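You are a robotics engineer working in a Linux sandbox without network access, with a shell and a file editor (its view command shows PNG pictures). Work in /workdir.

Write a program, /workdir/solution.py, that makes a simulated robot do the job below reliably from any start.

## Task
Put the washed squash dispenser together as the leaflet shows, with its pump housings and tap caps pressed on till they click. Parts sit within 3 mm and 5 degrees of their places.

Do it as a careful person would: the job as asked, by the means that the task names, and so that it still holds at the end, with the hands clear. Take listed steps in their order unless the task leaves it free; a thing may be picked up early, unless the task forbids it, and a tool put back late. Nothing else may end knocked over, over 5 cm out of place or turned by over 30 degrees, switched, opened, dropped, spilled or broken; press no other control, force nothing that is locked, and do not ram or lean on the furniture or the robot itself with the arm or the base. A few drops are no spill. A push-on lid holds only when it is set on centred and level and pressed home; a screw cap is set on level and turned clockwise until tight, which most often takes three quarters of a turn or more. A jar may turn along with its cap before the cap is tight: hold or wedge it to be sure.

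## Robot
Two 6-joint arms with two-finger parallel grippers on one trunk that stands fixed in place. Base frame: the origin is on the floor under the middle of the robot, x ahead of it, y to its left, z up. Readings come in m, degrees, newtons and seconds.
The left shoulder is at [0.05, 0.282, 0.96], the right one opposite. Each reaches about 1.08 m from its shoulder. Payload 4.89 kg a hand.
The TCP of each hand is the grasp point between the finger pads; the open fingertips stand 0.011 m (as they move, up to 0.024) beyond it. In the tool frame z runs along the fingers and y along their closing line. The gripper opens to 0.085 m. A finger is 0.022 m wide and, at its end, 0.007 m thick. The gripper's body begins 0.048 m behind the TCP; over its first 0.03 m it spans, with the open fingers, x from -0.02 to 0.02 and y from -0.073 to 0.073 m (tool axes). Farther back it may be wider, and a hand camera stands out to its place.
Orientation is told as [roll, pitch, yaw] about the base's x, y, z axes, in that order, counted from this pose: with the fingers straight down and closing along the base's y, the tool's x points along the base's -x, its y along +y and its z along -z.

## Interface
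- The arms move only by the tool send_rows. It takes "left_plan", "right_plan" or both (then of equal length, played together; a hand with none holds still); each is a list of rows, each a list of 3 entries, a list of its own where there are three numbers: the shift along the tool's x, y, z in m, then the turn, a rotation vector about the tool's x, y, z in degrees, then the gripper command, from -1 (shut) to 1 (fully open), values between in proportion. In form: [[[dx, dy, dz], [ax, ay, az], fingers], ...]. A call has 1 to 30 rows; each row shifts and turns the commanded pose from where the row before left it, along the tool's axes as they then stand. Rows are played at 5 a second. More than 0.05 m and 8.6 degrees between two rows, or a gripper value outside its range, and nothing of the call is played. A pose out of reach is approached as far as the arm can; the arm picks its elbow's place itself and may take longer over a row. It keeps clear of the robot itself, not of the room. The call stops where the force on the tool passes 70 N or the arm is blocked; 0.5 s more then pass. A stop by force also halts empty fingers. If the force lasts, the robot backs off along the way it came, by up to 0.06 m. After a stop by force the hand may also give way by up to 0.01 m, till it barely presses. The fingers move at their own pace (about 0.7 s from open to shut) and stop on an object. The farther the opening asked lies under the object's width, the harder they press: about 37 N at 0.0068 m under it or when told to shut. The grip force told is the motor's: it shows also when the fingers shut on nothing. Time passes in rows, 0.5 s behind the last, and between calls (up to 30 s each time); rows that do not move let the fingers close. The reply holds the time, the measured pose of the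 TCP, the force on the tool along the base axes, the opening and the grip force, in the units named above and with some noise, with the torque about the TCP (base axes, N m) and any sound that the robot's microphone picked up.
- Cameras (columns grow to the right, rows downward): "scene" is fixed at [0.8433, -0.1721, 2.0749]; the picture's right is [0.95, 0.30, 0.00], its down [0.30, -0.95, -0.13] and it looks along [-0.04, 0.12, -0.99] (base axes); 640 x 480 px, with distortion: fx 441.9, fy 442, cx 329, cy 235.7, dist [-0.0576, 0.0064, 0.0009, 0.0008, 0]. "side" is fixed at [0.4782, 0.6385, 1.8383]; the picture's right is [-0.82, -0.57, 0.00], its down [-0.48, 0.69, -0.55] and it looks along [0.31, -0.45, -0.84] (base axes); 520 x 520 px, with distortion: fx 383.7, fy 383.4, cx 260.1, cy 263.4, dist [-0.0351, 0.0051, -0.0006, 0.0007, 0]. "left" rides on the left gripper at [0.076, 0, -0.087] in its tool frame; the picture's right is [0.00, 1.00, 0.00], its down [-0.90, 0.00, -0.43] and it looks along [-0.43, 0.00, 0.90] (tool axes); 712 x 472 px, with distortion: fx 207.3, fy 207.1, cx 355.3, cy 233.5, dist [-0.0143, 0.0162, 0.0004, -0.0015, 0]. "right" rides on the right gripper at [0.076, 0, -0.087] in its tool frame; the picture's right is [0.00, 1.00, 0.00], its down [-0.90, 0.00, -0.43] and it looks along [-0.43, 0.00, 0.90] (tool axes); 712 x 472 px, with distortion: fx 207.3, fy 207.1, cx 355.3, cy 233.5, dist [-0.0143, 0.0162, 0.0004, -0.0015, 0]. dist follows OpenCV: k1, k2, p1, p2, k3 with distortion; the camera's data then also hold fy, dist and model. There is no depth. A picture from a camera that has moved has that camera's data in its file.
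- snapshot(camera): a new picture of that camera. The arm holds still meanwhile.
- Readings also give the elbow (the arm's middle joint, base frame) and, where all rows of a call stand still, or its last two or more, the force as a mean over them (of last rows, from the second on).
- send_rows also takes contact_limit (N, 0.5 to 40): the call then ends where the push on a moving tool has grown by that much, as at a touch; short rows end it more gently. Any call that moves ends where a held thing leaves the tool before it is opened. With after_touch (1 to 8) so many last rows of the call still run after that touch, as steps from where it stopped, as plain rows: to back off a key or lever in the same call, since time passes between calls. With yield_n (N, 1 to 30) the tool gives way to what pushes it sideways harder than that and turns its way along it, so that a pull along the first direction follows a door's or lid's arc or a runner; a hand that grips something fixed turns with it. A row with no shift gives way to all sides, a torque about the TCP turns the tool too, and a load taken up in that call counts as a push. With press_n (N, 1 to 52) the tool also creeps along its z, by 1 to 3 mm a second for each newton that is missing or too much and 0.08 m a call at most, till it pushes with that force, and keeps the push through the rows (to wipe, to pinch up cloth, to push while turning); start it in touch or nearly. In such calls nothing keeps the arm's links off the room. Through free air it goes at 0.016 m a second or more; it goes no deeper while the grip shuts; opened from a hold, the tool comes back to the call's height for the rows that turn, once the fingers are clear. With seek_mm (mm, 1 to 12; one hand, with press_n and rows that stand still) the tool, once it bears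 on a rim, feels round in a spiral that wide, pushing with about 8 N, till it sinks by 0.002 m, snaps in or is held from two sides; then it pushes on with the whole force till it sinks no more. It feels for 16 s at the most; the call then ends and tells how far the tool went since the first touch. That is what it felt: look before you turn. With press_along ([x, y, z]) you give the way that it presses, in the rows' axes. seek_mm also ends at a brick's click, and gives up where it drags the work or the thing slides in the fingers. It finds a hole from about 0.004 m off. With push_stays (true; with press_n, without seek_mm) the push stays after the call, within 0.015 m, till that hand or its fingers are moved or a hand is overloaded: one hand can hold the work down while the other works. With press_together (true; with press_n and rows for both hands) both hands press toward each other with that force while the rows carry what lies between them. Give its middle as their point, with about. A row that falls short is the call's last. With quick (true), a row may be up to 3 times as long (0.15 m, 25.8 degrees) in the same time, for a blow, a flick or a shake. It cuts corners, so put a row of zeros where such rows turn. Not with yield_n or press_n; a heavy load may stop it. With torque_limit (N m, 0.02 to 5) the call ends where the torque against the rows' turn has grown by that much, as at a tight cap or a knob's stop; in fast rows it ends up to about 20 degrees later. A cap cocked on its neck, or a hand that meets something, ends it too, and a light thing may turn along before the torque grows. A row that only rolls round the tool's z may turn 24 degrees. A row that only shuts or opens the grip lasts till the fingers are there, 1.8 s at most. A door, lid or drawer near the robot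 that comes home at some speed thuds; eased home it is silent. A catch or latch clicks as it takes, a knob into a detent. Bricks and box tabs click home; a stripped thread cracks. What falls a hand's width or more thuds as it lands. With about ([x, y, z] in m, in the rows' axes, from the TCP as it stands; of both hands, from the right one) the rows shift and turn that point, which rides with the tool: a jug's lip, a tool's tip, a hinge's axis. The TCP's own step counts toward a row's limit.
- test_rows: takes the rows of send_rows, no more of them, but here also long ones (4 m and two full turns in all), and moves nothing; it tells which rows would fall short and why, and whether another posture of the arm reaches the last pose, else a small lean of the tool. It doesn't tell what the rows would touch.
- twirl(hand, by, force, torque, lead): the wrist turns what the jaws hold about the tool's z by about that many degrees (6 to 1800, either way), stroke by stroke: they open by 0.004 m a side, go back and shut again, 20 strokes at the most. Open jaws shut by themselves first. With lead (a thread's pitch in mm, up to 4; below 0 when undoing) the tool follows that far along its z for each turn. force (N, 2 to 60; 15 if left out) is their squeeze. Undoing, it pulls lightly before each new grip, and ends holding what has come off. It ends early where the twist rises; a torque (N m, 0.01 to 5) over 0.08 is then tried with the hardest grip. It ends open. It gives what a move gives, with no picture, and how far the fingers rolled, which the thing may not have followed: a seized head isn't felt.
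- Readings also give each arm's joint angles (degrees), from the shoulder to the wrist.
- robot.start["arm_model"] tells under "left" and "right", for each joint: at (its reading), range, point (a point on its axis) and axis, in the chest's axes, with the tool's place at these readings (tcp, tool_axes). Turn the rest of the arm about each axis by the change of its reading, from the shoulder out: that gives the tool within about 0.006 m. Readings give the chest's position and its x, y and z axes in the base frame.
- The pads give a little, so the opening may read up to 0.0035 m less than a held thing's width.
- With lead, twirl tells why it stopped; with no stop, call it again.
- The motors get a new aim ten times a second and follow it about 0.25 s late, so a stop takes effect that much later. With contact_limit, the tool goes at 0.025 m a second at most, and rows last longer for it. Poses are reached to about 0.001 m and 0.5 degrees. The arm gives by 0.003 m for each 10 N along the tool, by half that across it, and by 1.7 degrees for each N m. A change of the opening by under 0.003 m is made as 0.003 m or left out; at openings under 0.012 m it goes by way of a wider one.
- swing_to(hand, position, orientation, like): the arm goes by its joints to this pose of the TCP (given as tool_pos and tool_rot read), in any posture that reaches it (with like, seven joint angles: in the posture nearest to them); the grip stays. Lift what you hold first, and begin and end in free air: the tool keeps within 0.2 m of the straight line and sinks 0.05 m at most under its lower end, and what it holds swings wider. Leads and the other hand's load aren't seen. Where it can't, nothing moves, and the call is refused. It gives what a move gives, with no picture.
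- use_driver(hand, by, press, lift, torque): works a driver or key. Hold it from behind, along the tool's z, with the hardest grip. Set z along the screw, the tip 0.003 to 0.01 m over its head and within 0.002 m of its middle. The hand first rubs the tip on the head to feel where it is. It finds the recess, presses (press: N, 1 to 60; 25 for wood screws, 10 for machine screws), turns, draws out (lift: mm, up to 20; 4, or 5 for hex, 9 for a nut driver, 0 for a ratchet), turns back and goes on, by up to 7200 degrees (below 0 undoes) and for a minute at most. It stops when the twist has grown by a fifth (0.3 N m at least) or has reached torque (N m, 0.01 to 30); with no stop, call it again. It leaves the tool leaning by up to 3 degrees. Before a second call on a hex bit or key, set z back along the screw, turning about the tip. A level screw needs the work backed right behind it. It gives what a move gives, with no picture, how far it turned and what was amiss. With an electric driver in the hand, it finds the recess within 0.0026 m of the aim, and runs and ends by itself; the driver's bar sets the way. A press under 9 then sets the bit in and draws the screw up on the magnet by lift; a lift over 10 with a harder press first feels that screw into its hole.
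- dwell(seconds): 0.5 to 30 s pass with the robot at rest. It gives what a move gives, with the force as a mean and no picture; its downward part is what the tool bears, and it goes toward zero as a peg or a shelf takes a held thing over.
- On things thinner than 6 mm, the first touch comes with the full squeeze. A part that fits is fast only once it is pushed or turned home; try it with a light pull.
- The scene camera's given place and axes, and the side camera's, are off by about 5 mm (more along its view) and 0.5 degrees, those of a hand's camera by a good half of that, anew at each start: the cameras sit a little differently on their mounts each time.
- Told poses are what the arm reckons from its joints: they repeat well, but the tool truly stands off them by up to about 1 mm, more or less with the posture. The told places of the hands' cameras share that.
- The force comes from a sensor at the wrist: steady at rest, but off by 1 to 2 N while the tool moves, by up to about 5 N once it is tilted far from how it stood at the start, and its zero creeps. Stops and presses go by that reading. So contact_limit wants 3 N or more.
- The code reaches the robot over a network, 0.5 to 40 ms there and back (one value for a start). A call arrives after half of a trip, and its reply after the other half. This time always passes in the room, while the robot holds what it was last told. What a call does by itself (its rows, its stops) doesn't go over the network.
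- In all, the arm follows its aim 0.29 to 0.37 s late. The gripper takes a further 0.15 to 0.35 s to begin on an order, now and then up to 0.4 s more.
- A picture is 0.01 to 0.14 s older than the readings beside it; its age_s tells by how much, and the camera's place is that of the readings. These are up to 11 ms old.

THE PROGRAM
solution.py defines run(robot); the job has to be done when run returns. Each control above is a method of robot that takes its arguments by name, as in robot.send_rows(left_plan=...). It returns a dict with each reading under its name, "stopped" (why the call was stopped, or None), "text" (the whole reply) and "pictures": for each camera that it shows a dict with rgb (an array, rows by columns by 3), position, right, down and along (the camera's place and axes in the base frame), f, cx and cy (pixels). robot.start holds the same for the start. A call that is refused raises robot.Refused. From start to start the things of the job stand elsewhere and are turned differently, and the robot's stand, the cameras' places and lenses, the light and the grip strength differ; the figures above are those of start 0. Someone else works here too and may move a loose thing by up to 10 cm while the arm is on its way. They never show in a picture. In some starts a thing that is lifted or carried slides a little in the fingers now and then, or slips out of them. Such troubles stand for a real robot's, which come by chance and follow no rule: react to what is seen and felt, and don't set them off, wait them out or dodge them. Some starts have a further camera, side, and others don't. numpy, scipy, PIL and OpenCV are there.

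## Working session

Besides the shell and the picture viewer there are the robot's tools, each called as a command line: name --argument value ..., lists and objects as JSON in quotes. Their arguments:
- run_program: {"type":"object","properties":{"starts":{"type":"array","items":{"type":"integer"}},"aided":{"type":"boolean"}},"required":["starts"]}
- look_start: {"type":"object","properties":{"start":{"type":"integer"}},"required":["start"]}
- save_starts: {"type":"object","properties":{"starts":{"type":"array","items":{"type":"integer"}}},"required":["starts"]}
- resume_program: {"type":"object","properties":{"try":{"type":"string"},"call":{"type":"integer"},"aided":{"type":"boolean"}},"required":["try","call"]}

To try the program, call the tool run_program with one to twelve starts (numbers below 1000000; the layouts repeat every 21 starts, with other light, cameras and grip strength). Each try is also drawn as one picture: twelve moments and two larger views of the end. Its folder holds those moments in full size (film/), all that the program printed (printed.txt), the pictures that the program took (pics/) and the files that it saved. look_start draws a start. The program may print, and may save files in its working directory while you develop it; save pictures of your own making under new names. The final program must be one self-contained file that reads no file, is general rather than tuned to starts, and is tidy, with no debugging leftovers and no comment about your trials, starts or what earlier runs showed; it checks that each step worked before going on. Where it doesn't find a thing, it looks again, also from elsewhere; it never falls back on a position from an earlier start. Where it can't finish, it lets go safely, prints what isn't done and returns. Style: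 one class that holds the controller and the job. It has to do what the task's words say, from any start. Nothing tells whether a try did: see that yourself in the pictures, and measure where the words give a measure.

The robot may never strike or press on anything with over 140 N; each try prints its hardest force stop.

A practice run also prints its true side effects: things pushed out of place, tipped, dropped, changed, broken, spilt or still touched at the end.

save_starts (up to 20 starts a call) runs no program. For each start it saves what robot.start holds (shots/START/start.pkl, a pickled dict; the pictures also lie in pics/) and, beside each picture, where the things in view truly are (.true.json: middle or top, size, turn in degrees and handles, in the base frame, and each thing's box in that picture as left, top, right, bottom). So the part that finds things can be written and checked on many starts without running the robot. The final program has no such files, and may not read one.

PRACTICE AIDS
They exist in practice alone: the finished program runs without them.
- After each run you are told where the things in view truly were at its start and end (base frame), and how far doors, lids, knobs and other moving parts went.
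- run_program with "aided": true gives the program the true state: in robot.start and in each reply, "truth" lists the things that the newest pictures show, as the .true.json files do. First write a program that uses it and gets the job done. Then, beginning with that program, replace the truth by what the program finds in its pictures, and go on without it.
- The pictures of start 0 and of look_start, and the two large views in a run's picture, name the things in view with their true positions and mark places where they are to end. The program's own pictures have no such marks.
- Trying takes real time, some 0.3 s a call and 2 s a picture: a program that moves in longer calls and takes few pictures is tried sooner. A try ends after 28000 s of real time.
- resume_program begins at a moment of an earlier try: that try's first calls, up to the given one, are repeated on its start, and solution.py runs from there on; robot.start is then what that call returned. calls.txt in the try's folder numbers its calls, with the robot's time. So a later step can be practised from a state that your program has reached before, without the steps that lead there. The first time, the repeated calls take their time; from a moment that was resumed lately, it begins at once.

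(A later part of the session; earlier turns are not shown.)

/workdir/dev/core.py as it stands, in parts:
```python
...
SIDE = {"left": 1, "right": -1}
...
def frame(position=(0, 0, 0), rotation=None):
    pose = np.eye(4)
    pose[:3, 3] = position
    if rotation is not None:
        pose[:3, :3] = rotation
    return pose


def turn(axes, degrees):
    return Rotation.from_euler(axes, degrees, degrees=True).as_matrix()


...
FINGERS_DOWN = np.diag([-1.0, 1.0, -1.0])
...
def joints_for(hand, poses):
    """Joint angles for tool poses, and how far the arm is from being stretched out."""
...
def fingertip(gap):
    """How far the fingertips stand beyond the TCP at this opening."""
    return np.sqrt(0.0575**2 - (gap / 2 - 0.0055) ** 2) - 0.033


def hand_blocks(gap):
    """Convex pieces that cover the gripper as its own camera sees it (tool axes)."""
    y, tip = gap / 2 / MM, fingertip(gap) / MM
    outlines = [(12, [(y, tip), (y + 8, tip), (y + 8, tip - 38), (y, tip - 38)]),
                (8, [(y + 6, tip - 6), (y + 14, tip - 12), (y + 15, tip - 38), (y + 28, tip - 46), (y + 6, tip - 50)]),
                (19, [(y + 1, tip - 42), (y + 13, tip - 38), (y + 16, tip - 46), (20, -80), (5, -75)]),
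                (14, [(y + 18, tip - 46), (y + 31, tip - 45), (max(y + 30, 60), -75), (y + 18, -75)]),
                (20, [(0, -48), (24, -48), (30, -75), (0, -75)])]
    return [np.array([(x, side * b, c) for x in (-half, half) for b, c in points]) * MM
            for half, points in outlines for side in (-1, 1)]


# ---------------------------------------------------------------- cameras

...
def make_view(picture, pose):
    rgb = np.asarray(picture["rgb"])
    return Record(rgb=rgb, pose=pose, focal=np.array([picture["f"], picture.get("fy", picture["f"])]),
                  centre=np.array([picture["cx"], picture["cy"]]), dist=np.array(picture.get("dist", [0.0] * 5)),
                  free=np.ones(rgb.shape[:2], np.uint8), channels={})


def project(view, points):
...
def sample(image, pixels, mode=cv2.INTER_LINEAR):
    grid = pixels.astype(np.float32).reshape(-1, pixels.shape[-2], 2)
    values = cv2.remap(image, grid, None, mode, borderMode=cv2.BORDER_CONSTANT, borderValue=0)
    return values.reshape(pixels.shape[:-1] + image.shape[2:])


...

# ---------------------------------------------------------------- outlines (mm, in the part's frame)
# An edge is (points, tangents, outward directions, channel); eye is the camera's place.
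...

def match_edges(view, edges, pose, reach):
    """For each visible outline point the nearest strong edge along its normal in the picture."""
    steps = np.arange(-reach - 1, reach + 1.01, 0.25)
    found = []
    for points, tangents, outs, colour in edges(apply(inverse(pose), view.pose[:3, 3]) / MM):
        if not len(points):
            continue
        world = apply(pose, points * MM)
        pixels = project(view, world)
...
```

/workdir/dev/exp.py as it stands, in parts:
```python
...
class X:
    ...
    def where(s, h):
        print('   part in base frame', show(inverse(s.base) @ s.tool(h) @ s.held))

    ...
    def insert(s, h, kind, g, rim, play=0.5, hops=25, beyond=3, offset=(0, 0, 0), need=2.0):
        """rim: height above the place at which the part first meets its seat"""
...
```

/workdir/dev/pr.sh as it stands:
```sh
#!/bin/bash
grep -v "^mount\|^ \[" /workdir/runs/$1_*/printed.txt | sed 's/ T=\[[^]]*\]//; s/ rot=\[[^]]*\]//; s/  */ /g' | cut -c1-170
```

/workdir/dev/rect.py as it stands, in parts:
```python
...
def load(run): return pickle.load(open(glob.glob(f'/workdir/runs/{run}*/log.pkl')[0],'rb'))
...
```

View /tmp/a.png

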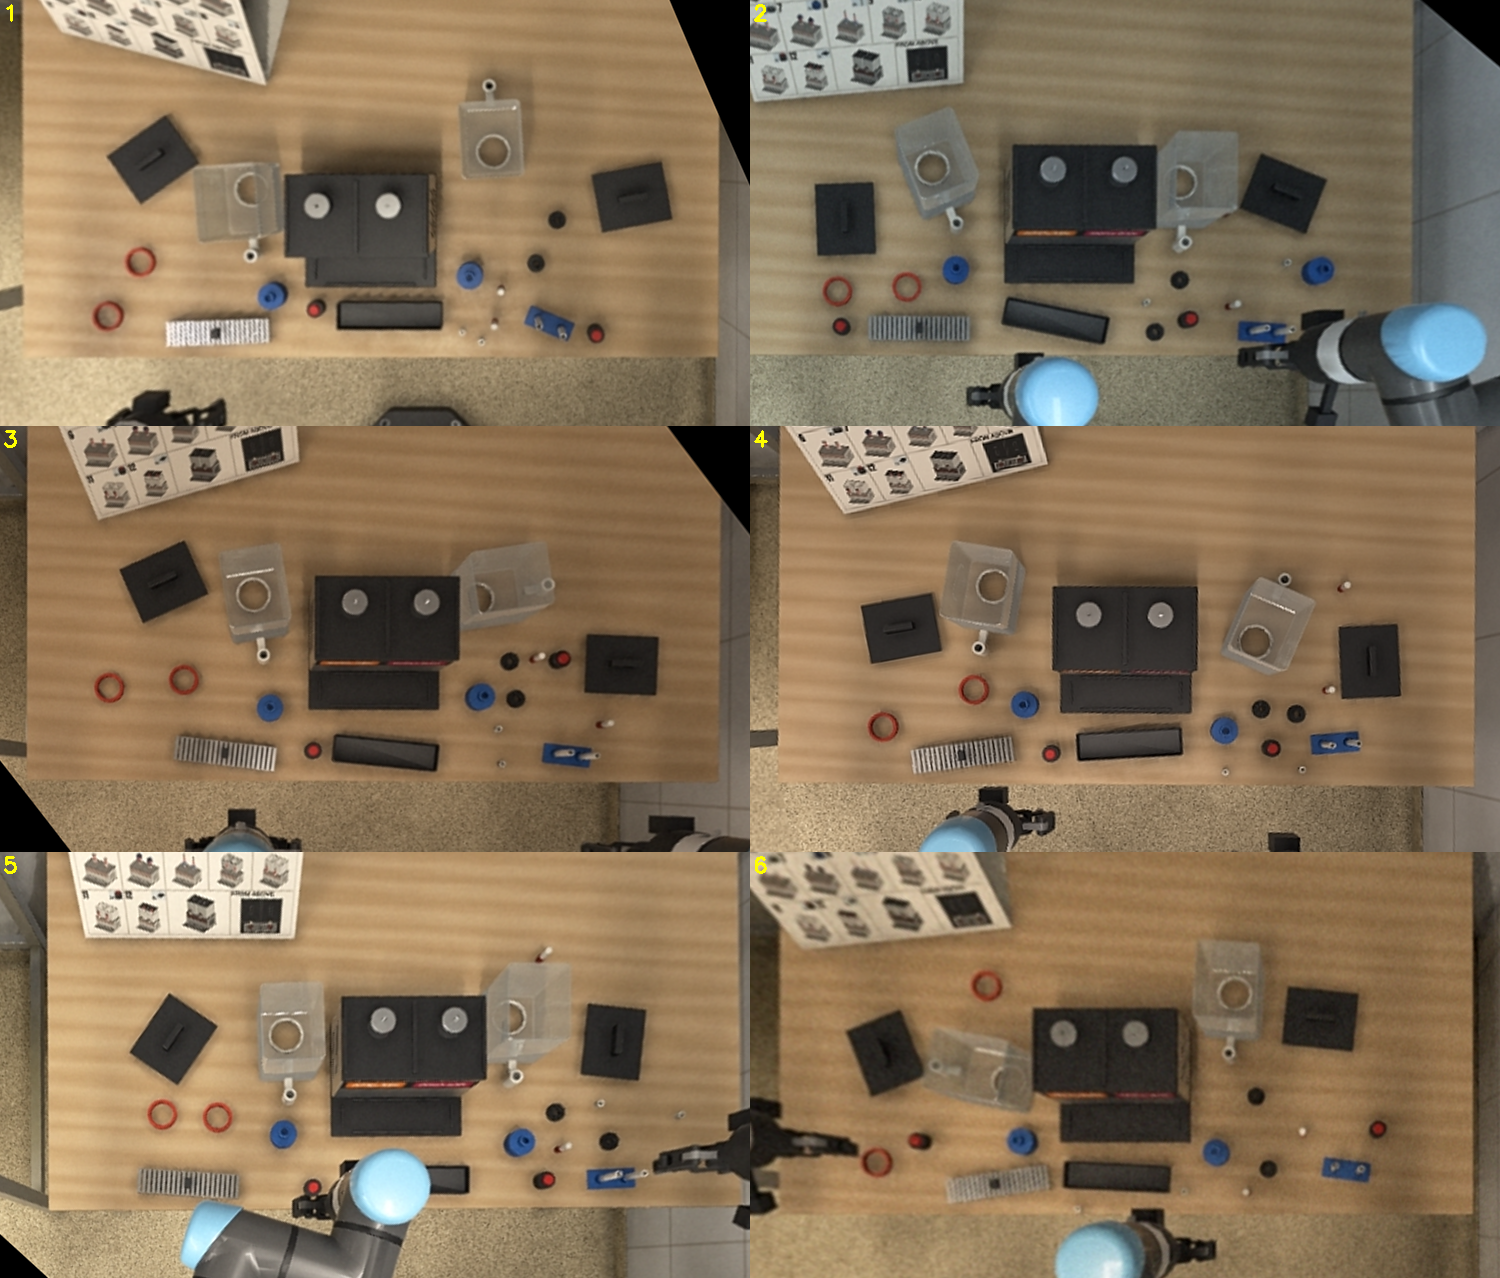

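View /tmp/b.png

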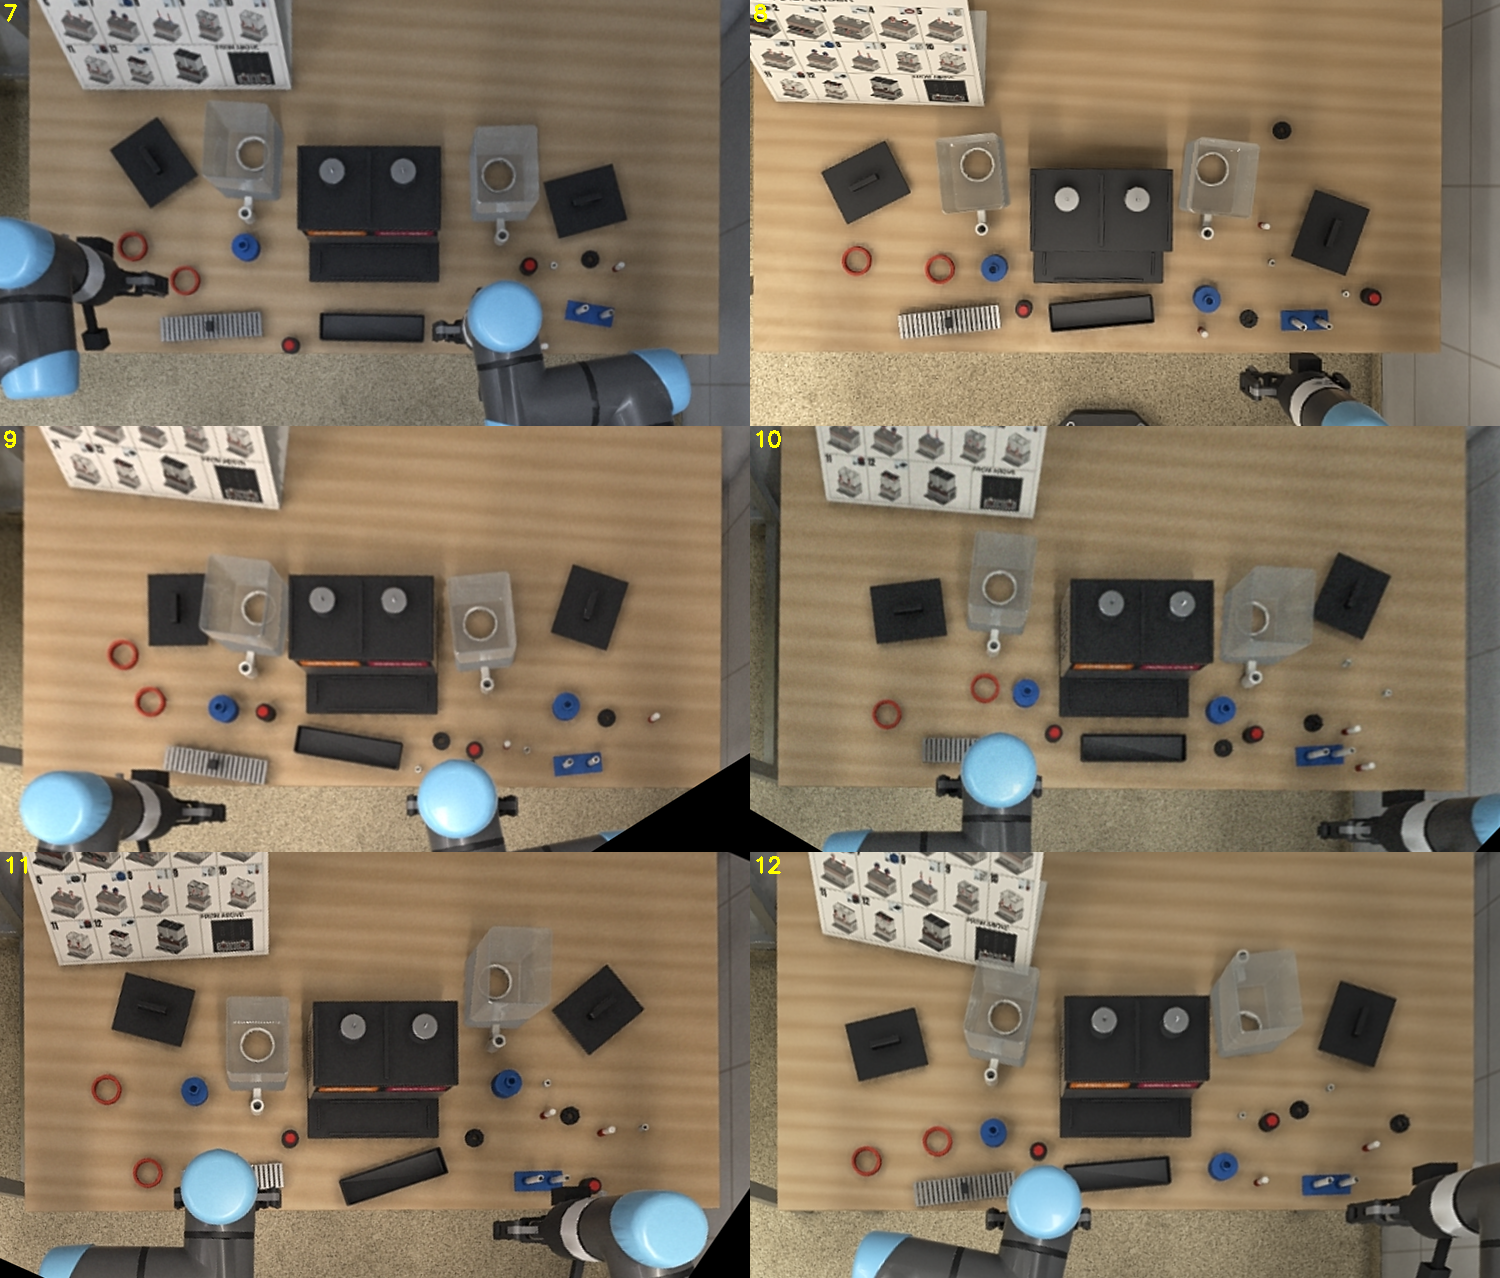

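View /tmp/c.png

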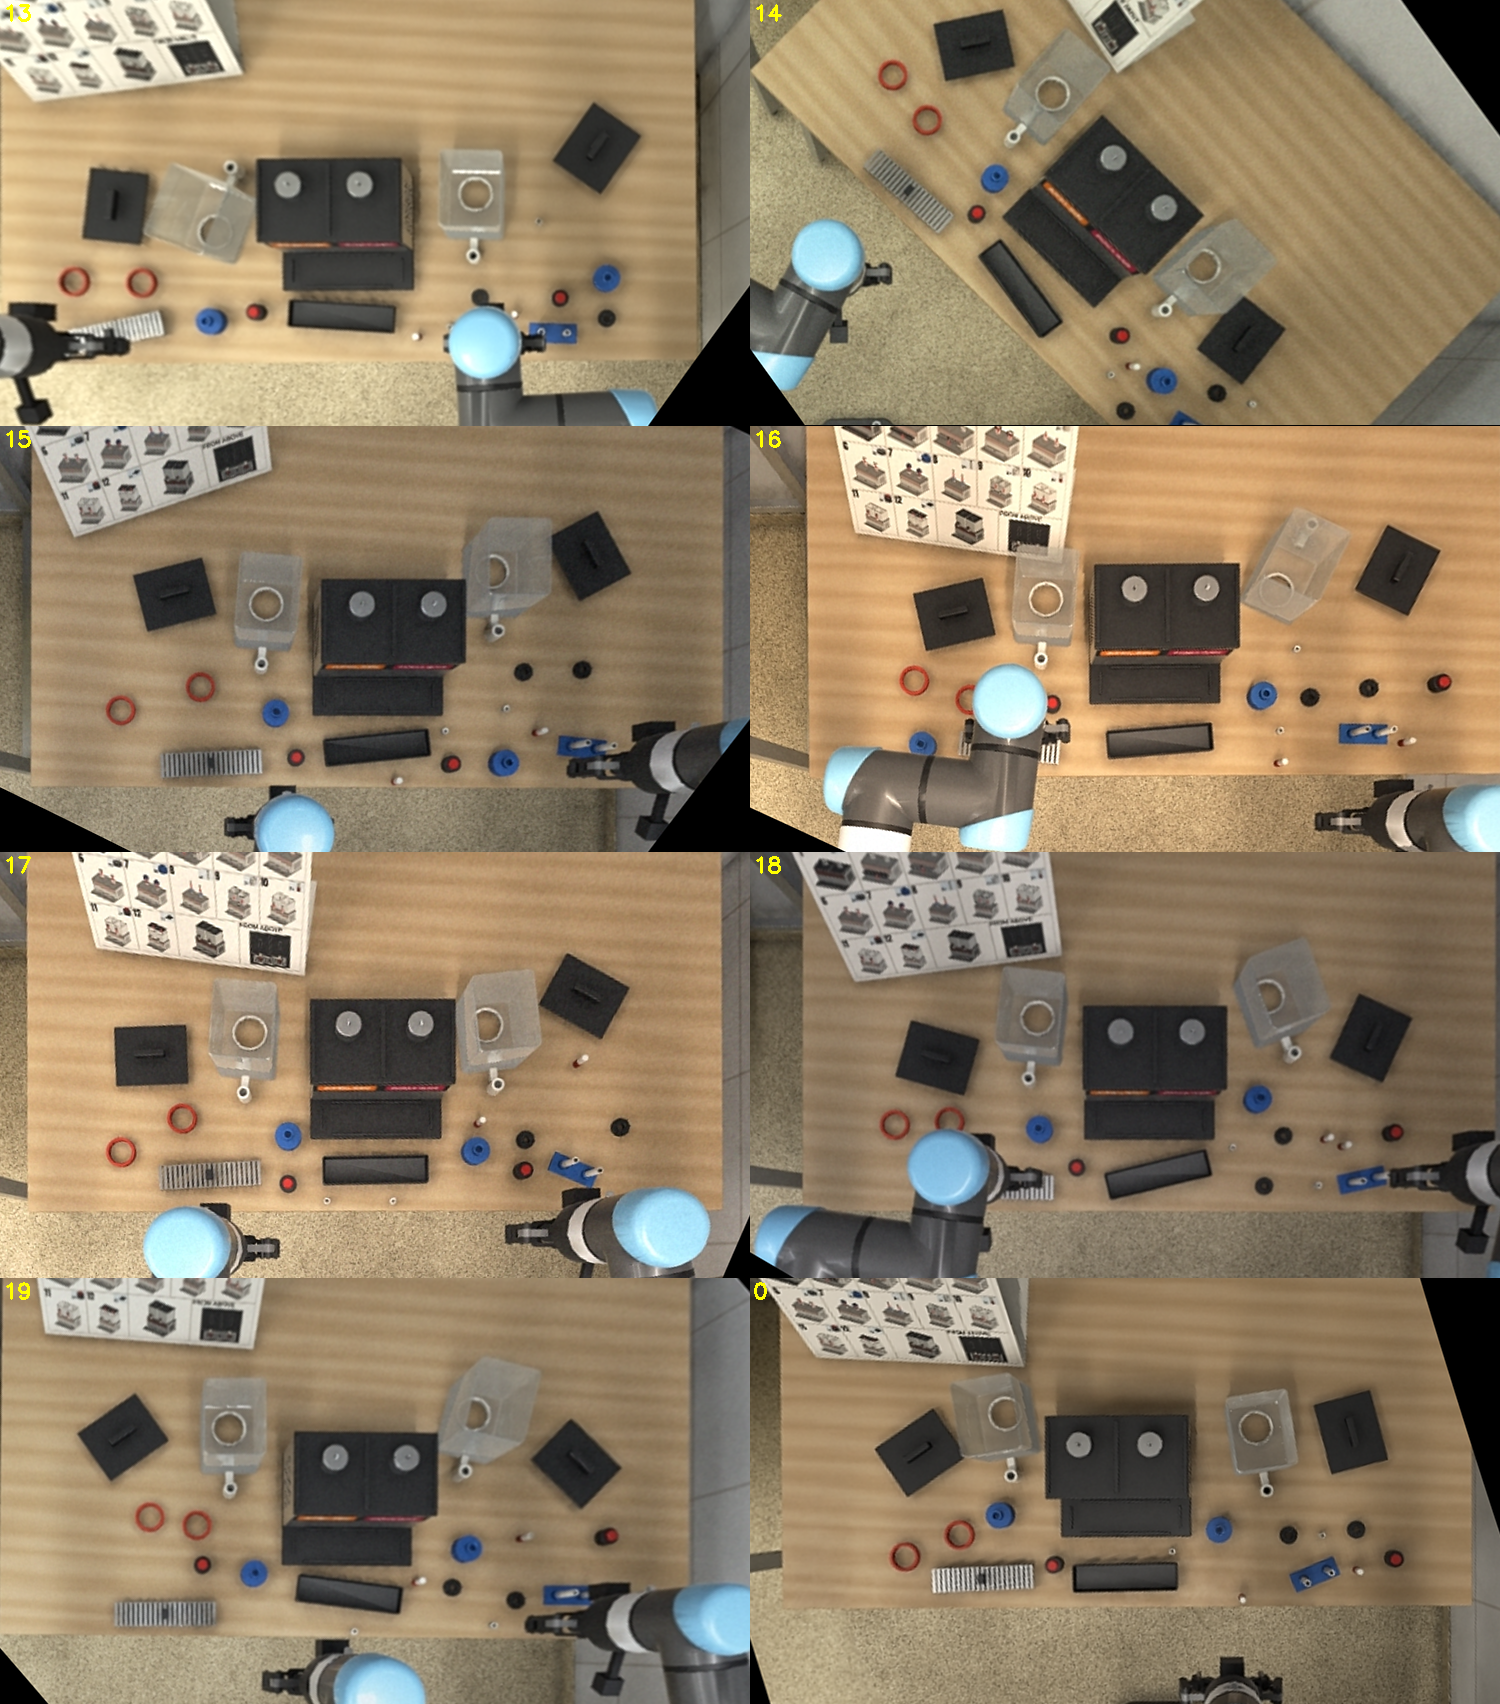

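```bash
cd /workdir; cat > /tmp/t.py <<'E'
import sys,pickle,numpy as np
sys.path.insert(0,'/workdir/dev')
from core import *
np.set_printoptions(precision=2,suppress=True,linewidth=200)
for s in range(20):
    st=pickle.load(open(f'shots/{s}/start.pkl','rb'))
    out=f"{s:2d} cam {np.array(st['pictures']['scene']['position'])}"
    for h in SIDE:
        t=frame(st[h+'_tool_pos'], turn('xyz', st[h+'_tool_rot']) @ FINGERS_DOWN)
        j,sl=joints_for(h,t)
        if abs(st[h+'_tool_rot'][0])+abs(st[h+'_tool_rot'][1])+abs(st[h+'_tool_rot'][2])>3 or s<2:
            out+=f"\n      {h} {t[:3,3]} rot {np.round(st[h+'_tool_rot'])} told {np.round(st[h+'_joint angles'])} mine {np.round(j)} gap {st[h+'_finger_gap']}"
    print(out)
E
python3 /tmp/t.py; tail -5 runs/012_start0/calls.txt | cut -c1-200; ls -la --time-style=full-iso runs/012_start0 | head
```

```text
 0 cam [ 0.84 -0.17  2.07]
      left [0.5  0.25 1.15] rot [0. 0. 0.] told [ 4. -5.  0. 95. 89. 90.  4.] mine [-4. -5. 95. -0.  0. -4.] gap 0.0853
      right [ 0.58 -0.2   1.09] rot [0. 0. 0.] told [ 9.  8.  0. 88. 96. 90.  9.] mine [ 9.  8. 88.  0.  0.  9.] gap 0.0853
 1 cam [ 0.96 -0.28  2.1 ]
      left [0.61 0.2  1.09] rot [ 0.  0. -0.] told [ 9. 12.  0. 84. 96. 90.  9.] mine [-9. 12. 84.  0.  0. -9.] gap 0.0852
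      right [ 0.54 -0.25  1.11] rot [ 0.  0. -0.] told [ 4. -0.  0. 96. 95. 90.  4.] mine [ 4. -0. 96.  0.  0.  4.] gap 0.0852
 2 cam [0.49 0.38 2.02]
 3 cam [0.59 0.24 1.99]
 4 cam [ 0.72 -0.02  2.04]
 5 cam [0.47 0.3  2.02]
 6 cam [ 0.57 -0.37  1.99]
 7 cam [ 0.53 -0.1   2.04]
 8 cam [0.92 0.11 2.09]
 9 cam [ 0.49 -0.21  2.06]
10 cam [0.48 0.32 2.  ]
11 cam [0.53 0.24 2.04]
12 cam [0.45 0.22 2.03]
13 cam [ 0.61 -0.31  2.03]
14 cam [ 0.46 -0.06  2.05]
15 cam [0.52 0.28 2.  ]
16 cam [0.49 0.18 2.01]
17 cam [0.49 0.12 1.99]
18 cam [0.57 0.06 2.02]
19 cam [0.57 0.4  2.02]
237 333.0 s send_rows
238 334.9 s send_rows
239 334.9 s snapshot
240 335.8 s send_rows
241 340.2 s send_rows
total 38120
drwxr-xr-x  4 agent agent     4096 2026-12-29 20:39:30.716433238 +0000 .
drwxr-xr-x 16 agent agent     4096 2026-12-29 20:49:05.216454236 +0000 ..
-rw-r--r--  1 agent agent     5055 1970-01-01 00:00:00.000000000 +0000 calls.txt
drwxr-xr-x  2 agent agent     4096 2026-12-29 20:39:30.684433237 +0000 film
-rw-r--r--  1 agent agent  1553755 1970-01-01 00:00:00.000000000 +0000 film.png
-rw-r--r--  1 agent agent 37412755 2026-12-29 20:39:17.916432771 +0000 log.pkl
drwxr-xr-x  2 agent agent     4096 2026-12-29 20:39:14.348110656 +0000 pics
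-rw-r--r--  1 agent agent     5506 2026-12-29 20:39:17.897066964 +0000 printed.txt
-rw-r--r--  1 agent agent    29713 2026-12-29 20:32:40.944459224 +0000 solution.py
```

```bash
cd /workdir; mkdir -p src; python3 -c "
import pickle
s=pickle.load(open('shots/0/start.pkl','rb'))
for h in ('left','right'):
  m=s['arm_model'][h]
  print(type(m), m.keys() if hasattr(m,'keys') else '')
  for j in m['joints']: print(j)
"
cat > src/a_geometry.py <<'E'
"""Puts the squash dispenser together in the leaflet's order.

Each part is found with the hand cameras, gripped with the fingers leaning, measured in the hand,
lowered on to its seat by touch and checked there before the next one is fetched.
"""
from itertools import product
from types import SimpleNamespace as Record

import cv2
import numpy as np
from scipy.spatial.transform import Rotation

MM = 0.001
UP = np.array([0.0, 0.0, 1.0])
TABLE = 0.74
SIDE = {"left": 1, "right": -1}

# ---------------------------------------------------------------- poses


def frame(position=(0, 0, 0), rotation=None):
    pose = np.eye(4)
    pose[:3, 3] = position
    if rotation is not None:
        pose[:3, :3] = rotation
    return pose


def turn(axes, degrees):
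    return Rotation.from_euler(axes, degrees, degrees=True).as_matrix()


def spin(vector):
    return Rotation.from_rotvec(vector, degrees=True).as_matrix()


def spin_of(rotation):
    return Rotation.from_matrix(rotation).as_rotvec(degrees=True)


def upright(position=(0, 0, 0), yaw=0.0):
    return frame(position, turn("z", yaw))


def shifted(poses, shift):
    poses = poses.copy()
    poses[..., :3, 3] += shift
    return poses


def inverse(pose):
    return frame(-pose[:3, :3].T @ pose[:3, 3], pose[:3, :3].T)


def apply(poses, points):
    return np.asarray(points) @ np.swapaxes(poses[..., :3, :3], -1, -2) + (
        poses[..., None, :3, 3] if poses.ndim > 2 else poses[:3, 3])


def yaw_of(pose):
    return np.degrees(np.arctan2(pose[1, 0], pose[0, 0]))


def tilt_of(poses):
    return np.degrees(np.arccos(np.clip(poses[..., 2, 2], -1, 1)))


def apart(first, second):
    return np.linalg.norm(first[..., :3, 3] - second[..., :3, 3], axis=-1)


def angle_between(first, second):
    trace = (first[..., :3, :3] * second[..., :3, :3]).sum((-1, -2))
    return np.degrees(np.arccos(np.clip((trace - 1) / 2, -1, 1)))


# ---------------------------------------------------------------- arm and hand
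# A posture is: pan (degrees), how far the forearm's end is out and up from the shoulder (m),
# and the wrist's pitch, swing and roll (degrees).

FINGERS_DOWN = np.diag([-1.0, 1.0, -1.0])
UPPER_ARM, FOREARM, WRIST_ASIDE, WRIST_AHEAD, HAND = 0.425, 0.392, 0.134, 0.1, 0.242
STRETCH = UPPER_ARM + FOREARM
OPEN = 0.085
CAMERA_MOUNT = frame([0.0764, 0, -0.0868], turn("y", -25.57) @ turn("z", 90))


def leaning(heading, lean):
    """Tool axes with the camera towards the heading, the fingers leaning that way and closing level."""
    return turn("yz", [-lean, heading]) @ FINGERS_DOWN @ turn("z", 180)


def shoulder(hand):
    return np.array([0.06, 0.42 * SIDE[hand], 0.96])


def posture_for(hand, poses):
    x, y, z = (poses[..., :3, i] for i in range(3))
    wrist = poses[..., :3, 3] - HAND * z - shoulder(hand)
    radius = np.maximum(np.hypot(wrist[..., 0], wrist[..., 1]), WRIST_ASIDE)
    pan = np.arctan2(wrist[..., 1], wrist[..., 0]) + SIDE[hand] * np.arcsin(WRIST_ASIDE / radius)
    ahead = np.stack([np.cos(pan), np.sin(pan), 0 * pan], -1)
    left = np.cross(UP, ahead)
    axis = np.cross(z, left)
    axis /= np.linalg.norm(axis, axis=-1, keepdims=True) + 1e-9
    wrist = wrist - WRIST_AHEAD * axis
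    pitch = np.arctan2(axis[..., 2], (axis * ahead).sum(-1))
    swing = np.arcsin(np.clip((z * left).sum(-1), -1, 1))
    roll = np.arctan2((axis * y).sum(-1), -(axis * x).sum(-1))
    return np.stack([np.degrees(pan), (wrist * ahead).sum(-1), wrist[..., 2], *np.degrees([pitch, swing, roll])], -1)


def arm_at(hand, postures):
    """Tool poses for postures, and the corners of the arm from the elbow to the wrist."""
    pan, out, up, pitch, swing, roll = np.moveaxis(postures[..., None], -2, 0)
    pan, pitch, swing, roll = np.radians([pan, pitch, swing, roll])
    ahead = np.concatenate([np.cos(pan), np.sin(pan), 0 * pan], -1)
    left = np.cross(UP, ahead)
    span = np.hypot(out, up)
    lift = np.arctan2(out, up) - np.arccos(np.clip((span**2 + UPPER_ARM**2 - FOREARM**2) / (2 * span * UPPER_ARM), -1, 1))
    elbow = shoulder(hand) + UPPER_ARM * (ahead * np.sin(lift) + UP * np.cos(lift))
    first = shoulder(hand) + out * ahead + up * UP
    second = first - SIDE[hand] * WRIST_ASIDE * left
    axis = ahead * np.cos(pitch) + UP * np.sin(pitch)
    third = second + WRIST_AHEAD * axis
    z = (ahead * np.sin(pitch) - UP * np.cos(pitch)) * np.cos(swing) + left * np.sin(swing)
    x = -axis * np.cos(roll) - np.cross(z, axis) * np.sin(roll)
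    poses = np.zeros(z.shape[:-1] + (4, 4))
    poses[..., :3, :] = np.stack([x, np.cross(z, x), z, third + HAND * z], -1)
    poses[..., 3, 3] = 1
    return poses, np.stack([elbow, first, second, third], -2)


def strain(postures, spare=1.0):
    """The cost of postures that come near the arm's limits; endless where less than the spare is left."""
    pan, out, up, pitch, swing, roll = np.moveaxis(postures, -1, 0)
    room = np.stack([(STRETCH - 0.002 - np.hypot(out, up)) / 0.008, (out - 0.12) / 0.02, (70 - np.abs(pan)) / 3,
                     (65 - np.abs(pitch - 20)) / 3, (66 - np.abs(swing)) / 3, (169 - np.abs(roll)) / 3], -1)
    return np.where(room.min(-1) < spare, np.inf, (np.clip(1 - room / 6, 0, 1) ** 2).sum(-1))


def raised(posture, height):
    """The posture with the wrist that much higher, drawn in as far as the arm's length asks."""
    pan, out, up, *wrist = posture
    return np.array([pan, min(out, np.sqrt((STRETCH - 0.01) ** 2 - (up + height) ** 2)), up + height, *wrist])


def through(hand, postures, step):
    """Postures a row apart on the straight legs between these ones."""
    path = []
    for start, end in zip(postures, postures[1:]):
        poses = arm_at(hand, np.linspace(start, end, 21))[0]
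        rows = 20 * max(apart(poses[1:], poses[:-1]).max() / step, angle_between(poses[1:], poses[:-1]).max() / 8)
        path.extend(np.linspace(start, end, int(rows) + 2)[1:])
    return np.array(path)


def fingertip(gap):
    """How far the fingertips stand beyond the TCP at this opening."""
    return np.sqrt(0.0575**2 - (gap / 2 - 0.0055) ** 2) - 0.033


def pinch(point, heading, lean, gap):
    """The tool's pose with the point under the pads and the lowest finger corner level with it."""
    axes = leaning(heading, lean)
    edge = axes @ [-0.009 * np.clip(lean / 45, -1, 1), 0, fingertip(gap)]
    corner = axes @ [-0.011 * np.sign(lean), 0, fingertip(gap)]
    return frame(np.array(point) - [edge[0], edge[1], corner[2]], axes)


def hand_blocks(gap):
    """Convex pieces that cover the gripper as its own camera sees it (tool axes)."""
    y, tip = gap / 2 / MM, fingertip(gap) / MM
    outlines = [(12, [(y, tip), (y + 8, tip), (y + 8, tip - 38), (y, tip - 38)]),
                (8, [(y + 6, tip - 6), (y + 14, tip - 12), (y + 15, tip - 38), (y + 28, tip - 46), (y + 6, tip - 50)]),
                (19, [(y + 1, tip - 42), (y + 13, tip - 38), (y + 16, tip - 46), (20, -80), (5, -75)]),
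                (14, [(y + 18, tip - 46), (y + 31, tip - 45), (max(y + 30, 60), -75), (y + 18, -75)]),
                (20, [(0, -48), (24, -48), (30, -75), (0, -75)])]
    return [np.array([(x, side * b, c) for x in (-half, half) for b, c in points]) * MM
            for half, points in outlines for side in (-1, 1)]


def finger_balls(gap):
    """Balls (x, y, z, radius in tool axes) that fill the two fingers."""
    y, tip = gap / 2 / MM, fingertip(gap) / MM
    balls = [(x, y + 4, tip - back, 4) for x in (-7.5, 7.5) for back in (3.5, 14, 25, 36)]
    balls += [(0, y + 6, tip - 15, 8), (0, y + 8, tip - 30, 9)]
    return np.array([(x, side * b, c, r) for x, b, c, r in balls for side in (-1, 1)]) * MM


def body_balls(gap):
    """Balls that fill the rest of the hand: knuckles, palm, camera and shaft."""
    y, tip = gap / 2 / MM, fingertip(gap) / MM
    pairs = [(x, b, c, r) for x in (-8, 8) for b, c, r in
             ((y + 10, tip - 48, 11), (y + 24, tip - 51, 9), (max(y + 20, 48), -72, 12), (32, -74, 14), (12, -62, 14))]
    pairs += [(x, 10, c, 13) for x in (-49, -36) for c in (-90, -108)] + [(0, 12, -105, 34)]
    middle = [(81, 0, -97, 22), (55, 0, -112, 16), (0, 0, -135, 41), (0, 0, -170, 44), (0, 0, -205, 52)]
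    return np.array([(x, side * b, c, r) for x, b, c, r in pairs for side in (-1, 1)] + middle) * MM


# ---------------------------------------------------------------- solids (mm, in the part's frame)


def box(colour, half_x, half_y, low, high, at=(0, 0), radius=0, wall=np.inf):
    return Record(colour=colour, centre=np.array([*at, (low + high) / 2]) * MM, radius=radius * MM, wall=wall * MM,
                  half=np.array([half_x, half_y, (high - low) / 2]) * MM)


def rod(colour, radius, low, high, at=(0, 0), wall=np.inf):
    return box(colour, 0, 0, low, high, at, radius, wall)


def distance(solid, points):
    """Signed distance from points to a solid."""
    x, y, z = np.moveaxis(np.abs(points - solid.centre) - solid.half, -1, 0)
    flat = np.hypot(np.maximum(x, 0), np.maximum(y, 0)) + np.minimum(np.maximum(x, y), 0) - solid.radius
    flat = np.maximum(flat, -flat - solid.wall)
    return np.hypot(np.maximum(flat, 0), np.maximum(z, 0)) + np.minimum(np.maximum(flat, z), 0)


def skin(solid, spacing=0.03):
    """Points that are spread over a solid, its corners included."""
    x, y, z = (np.linspace(-half, half, int(np.ceil(2 * half / spacing)) + 1) for half in solid.half)
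    if solid.radius:
        angles = np.linspace(0, 2 * np.pi, 12, endpoint=False)
        return solid.centre + [(solid.radius * np.cos(a), solid.radius * np.sin(a), c) for a in angles for c in z]
    return solid.centre + list(product(x, y, z))
E
python3 - <<'E'
import re
core=open('/workdir/dev/core.py').read()
i=core.index('# ---------------------------------------------------------------- outlines')
j=core.index('def match_edges')
open('/workdir/src/b_outlines.py','w').write('\n\n'+core[i:j].rstrip()+'\n')
i0=core.index('# ---------------------------------------------------------------- cameras')
open('/workdir/src/d_cameras.py','w').write('\n\n'+core[i0:i]+core[j:])
E
wc -l src/*
```

```text
<class 'dict'> dict_keys(['at', 'range', 'point', 'axis', 'slides', 'tcp', 'tool_axes'])
  227 src/a_geometry.py
  146 src/b_outlines.py
  109 src/d_cameras.py
  482 totalTraceback (most recent call last):
  File "<string>", line 7, in <module>
    for j in m['joints']: print(j)
             ~^^^^^^^^^^
KeyError: 'joints'
```

```bash
cd /workdir; python3 -c "
import pickle
s=pickle.load(open('shots/0/start.pkl','rb'))
for h in ('left','right'): print(s['arm_model'][h]['range'])
"
cat > /tmp/t.py <<'E'
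import sys,pickle,json,numpy as np,cv2
sys.path.insert(0,'/workdir/dev')
from core import *
np.set_printoptions(precision=2,suppress=True,linewidth=200)
def pv(p): return make_view(p,frame(p['position'],np.array([p['right'],p['down'],p['along']]).T))
res={}
for s in range(20):
    st=pickle.load(open(f'shots/{s}/start.pkl','rb'))
    for cam in ('left','right','scene'):
        v=pv(st['pictures'][cam]); tr=json.load(open(f'shots/{s}/pics/000_{cam}.true.json'))['things']
        L=np.log(cv2.GaussianBlur(v.rgb.astype(np.float32),(0,0),0.7)+12)
        if s==14: continue
        g=np.stack(np.meshgrid(np.arange(.66,1.1,.01),np.arange(-.6,.6,.01),[.74]),-1).reshape(1,-1,3)
        px=project(v,g); t=sample(L,px)[0]; t=t[sample(v.free,px,cv2.INTER_NEAREST)[0]>0]
        w=t[:,0]-t[:,2]; wood=np.median(t[w>np.median(w)],0)
        res.setdefault((cam=='scene','wood'),[]).append([wood.mean(),wood[0]-wood[1],wood[2]-wood[0]])
        ww=t[w>np.percentile(w,35)]-wood
        for q in (2,98): res.setdefault((cam=='scene',f'wood{q}'),[]).append(np.percentile(np.c_[ww.mean(1),ww[:,0]-ww[:,1],ww[:,2]-ww[:,0]],q,axis=0))
        for th in tr:
            if 'box' not in th: continue
            b=th['box']; c=L[int(b[1]):int(b[3])+1,int(b[0]):int(b[2])+1].reshape(-1,3)-wood
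            if len(c)<9: continue
            f=np.c_[c.mean(1),c[:,0]-c[:,1],c[:,2]-c[:,0]]
            n=th['name'].split()[-1]
            key={'seal':f[:,1],'piston':f[:,1],'cap':f[:,1],'housing':f[:,2],'lid':-f[:,0],'pan':-f[:,0],'impeller':-f[:,0]}.get(n,f[:,2])
            o=np.argsort(-key); k=o[:max(2,len(o)//(3 if n in('bowl','lid','grid') else 10))]
            res.setdefault((cam=='scene',n),[]).append(np.median(f[k],0))
for k in sorted(res):
    a=np.array(res[k]); print(k,len(a),'lum,red,cool: p10',np.percentile(a,10,axis=0),'p50',np.percentile(a,50,axis=0),'p90',np.percentile(a,90,axis=0))
E
python3 /tmp/t.py
```

```text
[[-170.0, 170.0], [-95.0, 112.0], [0.0, 0.0], [2.0, 164.0], [-66.0, 273.0], [-170.0, 170.0], [-175.0, 175.0]]
[[-170.0, 170.0], [-95.0, 112.0], [0.0, 0.0], [2.0, 164.0], [-66.0, 273.0], [-170.0, 170.0], [-175.0, 175.0]]
(False, 'bowl') 75 lum,red,cool: p10 [-1.06 -0.16  0.3 ] p50 [-0.03 -0.15  0.35] p90 [ 0.09 -0.13  0.39]
(False, 'bush') 72 lum,red,cool: p10 [-0.02 -0.13  0.27] p50 [ 0.15 -0.12  0.29] p90 [ 0.25 -0.11  0.32]
(False, 'grid') 38 lum,red,cool: p10 [-0.14 -0.15  0.34] p50 [-0.07 -0.15  0.37] p90 [ 0.03 -0.14  0.38]
(False, 'impeller') 74 lum,red,cool: p10 [-1.51 -0.14  0.29] p50 [-1.37 -0.12  0.34] p90 [-1.16 -0.1   0.38]
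(False, 'lid') 75 lum,red,cool: p10 [-1.12 -0.17  0.32] p50 [-1.02 -0.16  0.4 ] p90 [-0.83 -0.12  0.43]
(False, 'pan') 38 lum,red,cool: p10 [-1.39 -0.15  0.33] p50 [-1.27 -0.14  0.38] p90 [-1.15 -0.12  0.41]
(False, 'piston') 67 lum,red,cool: p10 [-1.06  0.22 -0.7 ] p50 [-0.84  0.41 -0.48] p90 [-0.52  0.62 -0.21]
(False, 'seal') 73 lum,red,cool: p10 [-1.19  0.59 -0.96] p50 [-0.82  0.71 -0.78] p90 [-0.53  0.87 -0.6 ]
(False, 'tube') 66 lum,red,cool: p10 [-0.73 -0.67  0.4 ] p50 [-0.57 -0.48  1.15] p90 [-0.13 -0.15  1.42]
(False, 'wood') 38 lum,red,cool: p10 [ 4.77  0.13 -0.55] p50 [ 4.88  0.18 -0.46] p90 [ 5.03  0.22 -0.36]
(False, 'wood2') 38 lum,red,cool: p10 [-1.23 -0.13 -0.53] p50 [-1.14 -0.13 -0.39] p90 [-1.07 -0.12 -0.26]
(False, 'wood98') 38 lum,red,cool: p10 [0.18 0.34 0.28] p50 [0.23 0.42 0.3 ] p90 [0.28 0.51 0.32]
(True, 'bowl') 38 lum,red,cool: p10 [-0.08 -0.14  0.27] p50 [ 0.02 -0.12  0.3 ] p90 [ 0.08 -0.11  0.34]
(True, 'bush') 8 lum,red,cool: p10 [-0.06 -0.12  0.24] p50 [ 0.13 -0.11  0.28] p90 [ 0.2  -0.11  0.29]
(True, 'grid') 19 lum,red,cool: p10 [-0.09 -0.37  0.35] p50 [ 0.04 -0.15  0.37] p90 [ 0.4  -0.14  0.73]
(True, 'impeller') 37 lum,red,cool: p10 [-1.34 -0.12  0.26] p50 [-1.22 -0.11  0.29] p90 [-1.   -0.09  0.32]
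(True, 'lid') 38 lum,red,cool: p10 [-1.08 -0.17  0.4 ] p50 [-0.98 -0.16  0.42] p90 [-0.84 -0.16  0.43]
(True, 'pan') 19 lum,red,cool: p10 [-1.08 -0.15  0.25] p50 [-1.   -0.14  0.36] p90 [-0.9  -0.08  0.4 ]
(True, 'piston') 34 lum,red,cool: p10 [-0.81  0.07 -0.41] p50 [-0.61  0.23 -0.22] p90 [-0.34  0.34 -0.05]
(True, 'seal') 38 lum,red,cool: p10 [-0.54  0.4  -0.57] p50 [-0.47  0.52 -0.52] p90 [-0.39  0.58 -0.42]
(True, 'tube') 33 lum,red,cool: p10 [-0.66 -0.63  1.03] p50 [-0.58 -0.51  1.19] p90 [-0.48 -0.42  1.38]
(True, 'wood') 19 lum,red,cool: p10 [ 4.73  0.13 -0.57] p50 [ 4.84  0.19 -0.45] p90 [ 5.04  0.23 -0.37]
(True, 'wood2') 19 lum,red,cool: p10 [-0.65 -0.07 -0.12] p50 [-0.53 -0.04 -0.06] p90 [-0.41 -0.03 -0.05]
(True, 'wood98') 19 lum,red,cool: p10 [0.18 0.05 0.07] p50 [0.22 0.14 0.11] p90 [0.27 0.18 0.18]
```

```bash
cd /workdir; bash dev/pr.sh 010 | sed -n '/fetch seal/,$p' | head -70; echo ------; bash dev/pr.sh 011 | sed -n '/fetch seal/,$p' | head -60; ls runs
```

```text
------
==== fetch seal
table fit [784.67 337.05 738.62] rpy [ 0. 0. -15.] 1.0 220 [0.12 0.11 0.37 0.01 0.01 0.01]
 truth bowl seal [0.74, 0.447, 0.745] 0.0 0 [0.74, 0.75]
[grip] t=108.3 p=[781.9 364. 769. ] F=[-3.4 3.3 -0.8] gap=5.6 g=34.5
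in hand seal change [-3.54 0.39 -0.07] rpy [0.08 0.17 0. ] 1.0 55 [0.17 0.19 0.43 0.48 0.9 0.01]
 truth bowl seal [0.78, 0.338, 0.805] 151.0 0 [0.8, 0.81]
base fit [951.47 0.79 739.36] rpy [-0. 0. 0.06] 0.97 304 [0.11 0.17 0.19 0.01 0.01 0.08]
in hand seal change [-0.01 0.04 0.07] rpy [ 0.03 -0.08 -0. ] 1.0 55 [0.17 0.2 0.43 0.48 0.91 0.01]
 truth bowl seal [0.95, 0.064, 0.935] 125.0 0 [0.93, 0.941]
[lower] t=126.9 p=[962.7 87.1 929.8] F=[-3.2 2.6 -0.1] gap=5.6 g=34.6
 part in base frame [ -0.37 63.11 160.1 ] rpy [ 0.03 0.09 -40.33]
[press 4] t=128.2 p=[962.6 87.1 929.8] F=[-2.8 2.5 1.5] gap=5.6 g=34.5
 part in base frame [ -0.42 63.07 160.11] rpy [ 0.03 -0.01 -40.33]
[press 7] t=129.4 p=[963.2 87. 929.7] F=[-3.7 3. 3. ] gap=5.6 g=35.2
 part in base frame [ 0.33 62.85 160.04] rpy [ -0.04 -0.01 -39.89]
 truth bowl seal [0.95, 0.063, 0.906] 125.0 0 [0.901, 0.911]
[grip] t=131.2 p=[963.1 87. 929.8] F=[-3.3 2.5 -1. ] gap=13.9 g=0.1
 truth bowl seal [0.95, 0.063, 0.905] 125.0 1 [0.899, 0.911]
[lower] t=139.6 p=[945.6 68.9 929.8] F=[-3.6 1.9 -1.3] gap=46.8 g=0.0
 part in base frame [ 0.22 63.31 156.8 ] rpy [ 0.3 -0.12 -0. ]
 truth bowl seal [0.95, 0.063, 0.901] 125.0 6 [0.892, 0.91]
[lower] t=143.2 p=[945.3 68.9 924. ] F=[-3.1 2.9 -1.7] gap=46.8 g=0.1
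 part in base frame [ -0.08 63.31 151. ] rpy [ 0.3 -0.12 -0. ]
 truth bowl seal [0.95, 0.063, 0.895] 125.0 6 [0.887, 0.904]
[lower] t=147.5 p=[945.8 68.1 908.8] F=[-3.1 2.2 5.3] gap=47.1 g=1.2
 part in base frame [ 0.58 62.42 135.84] rpy [ 0.16 -0.4 -0.04]
 truth bowl seal [0.95, 0.063, 0.881] 125.0 3 [0.874, 0.889]
[lower] t=150.1 p=[946.2 68. 907.8] F=[-3.3 2.5 6.6] gap=47.1 g=1.4
 part in base frame [ 1.02 62.28 134.86] rpy [ 0.1 -0.48 -0.04]
 truth bowl seal [0.95, 0.063, 0.88] 125.0 1 [0.875, 0.886]
[lower] t=152.4 p=[946.2 68. 907.7] F=[-3.6 2.6 7.5] gap=47.1 g=1.2
 part in base frame [ 1. 62.25 134.76] rpy [ 0.04 -0.43 -0. ]
 truth bowl seal [0.95, 0.063, 0.88] 125.0 1 [0.875, 0.886]
[grip] t=154.6 p=[946.3 67.9 907.8] F=[-3.1 2.1 3.1] gap=47.1 g=1.2
 truth bowl seal [0.95, 0.063, 0.88] 125.0 0 [0.875, 0.885]
002_start1
003_start0
004_start0
005_start0
006_start0
007_start0
008_start0
009_start0
010_start0
011_start0
012_start0
013_start0
014_start0
015_start0
```

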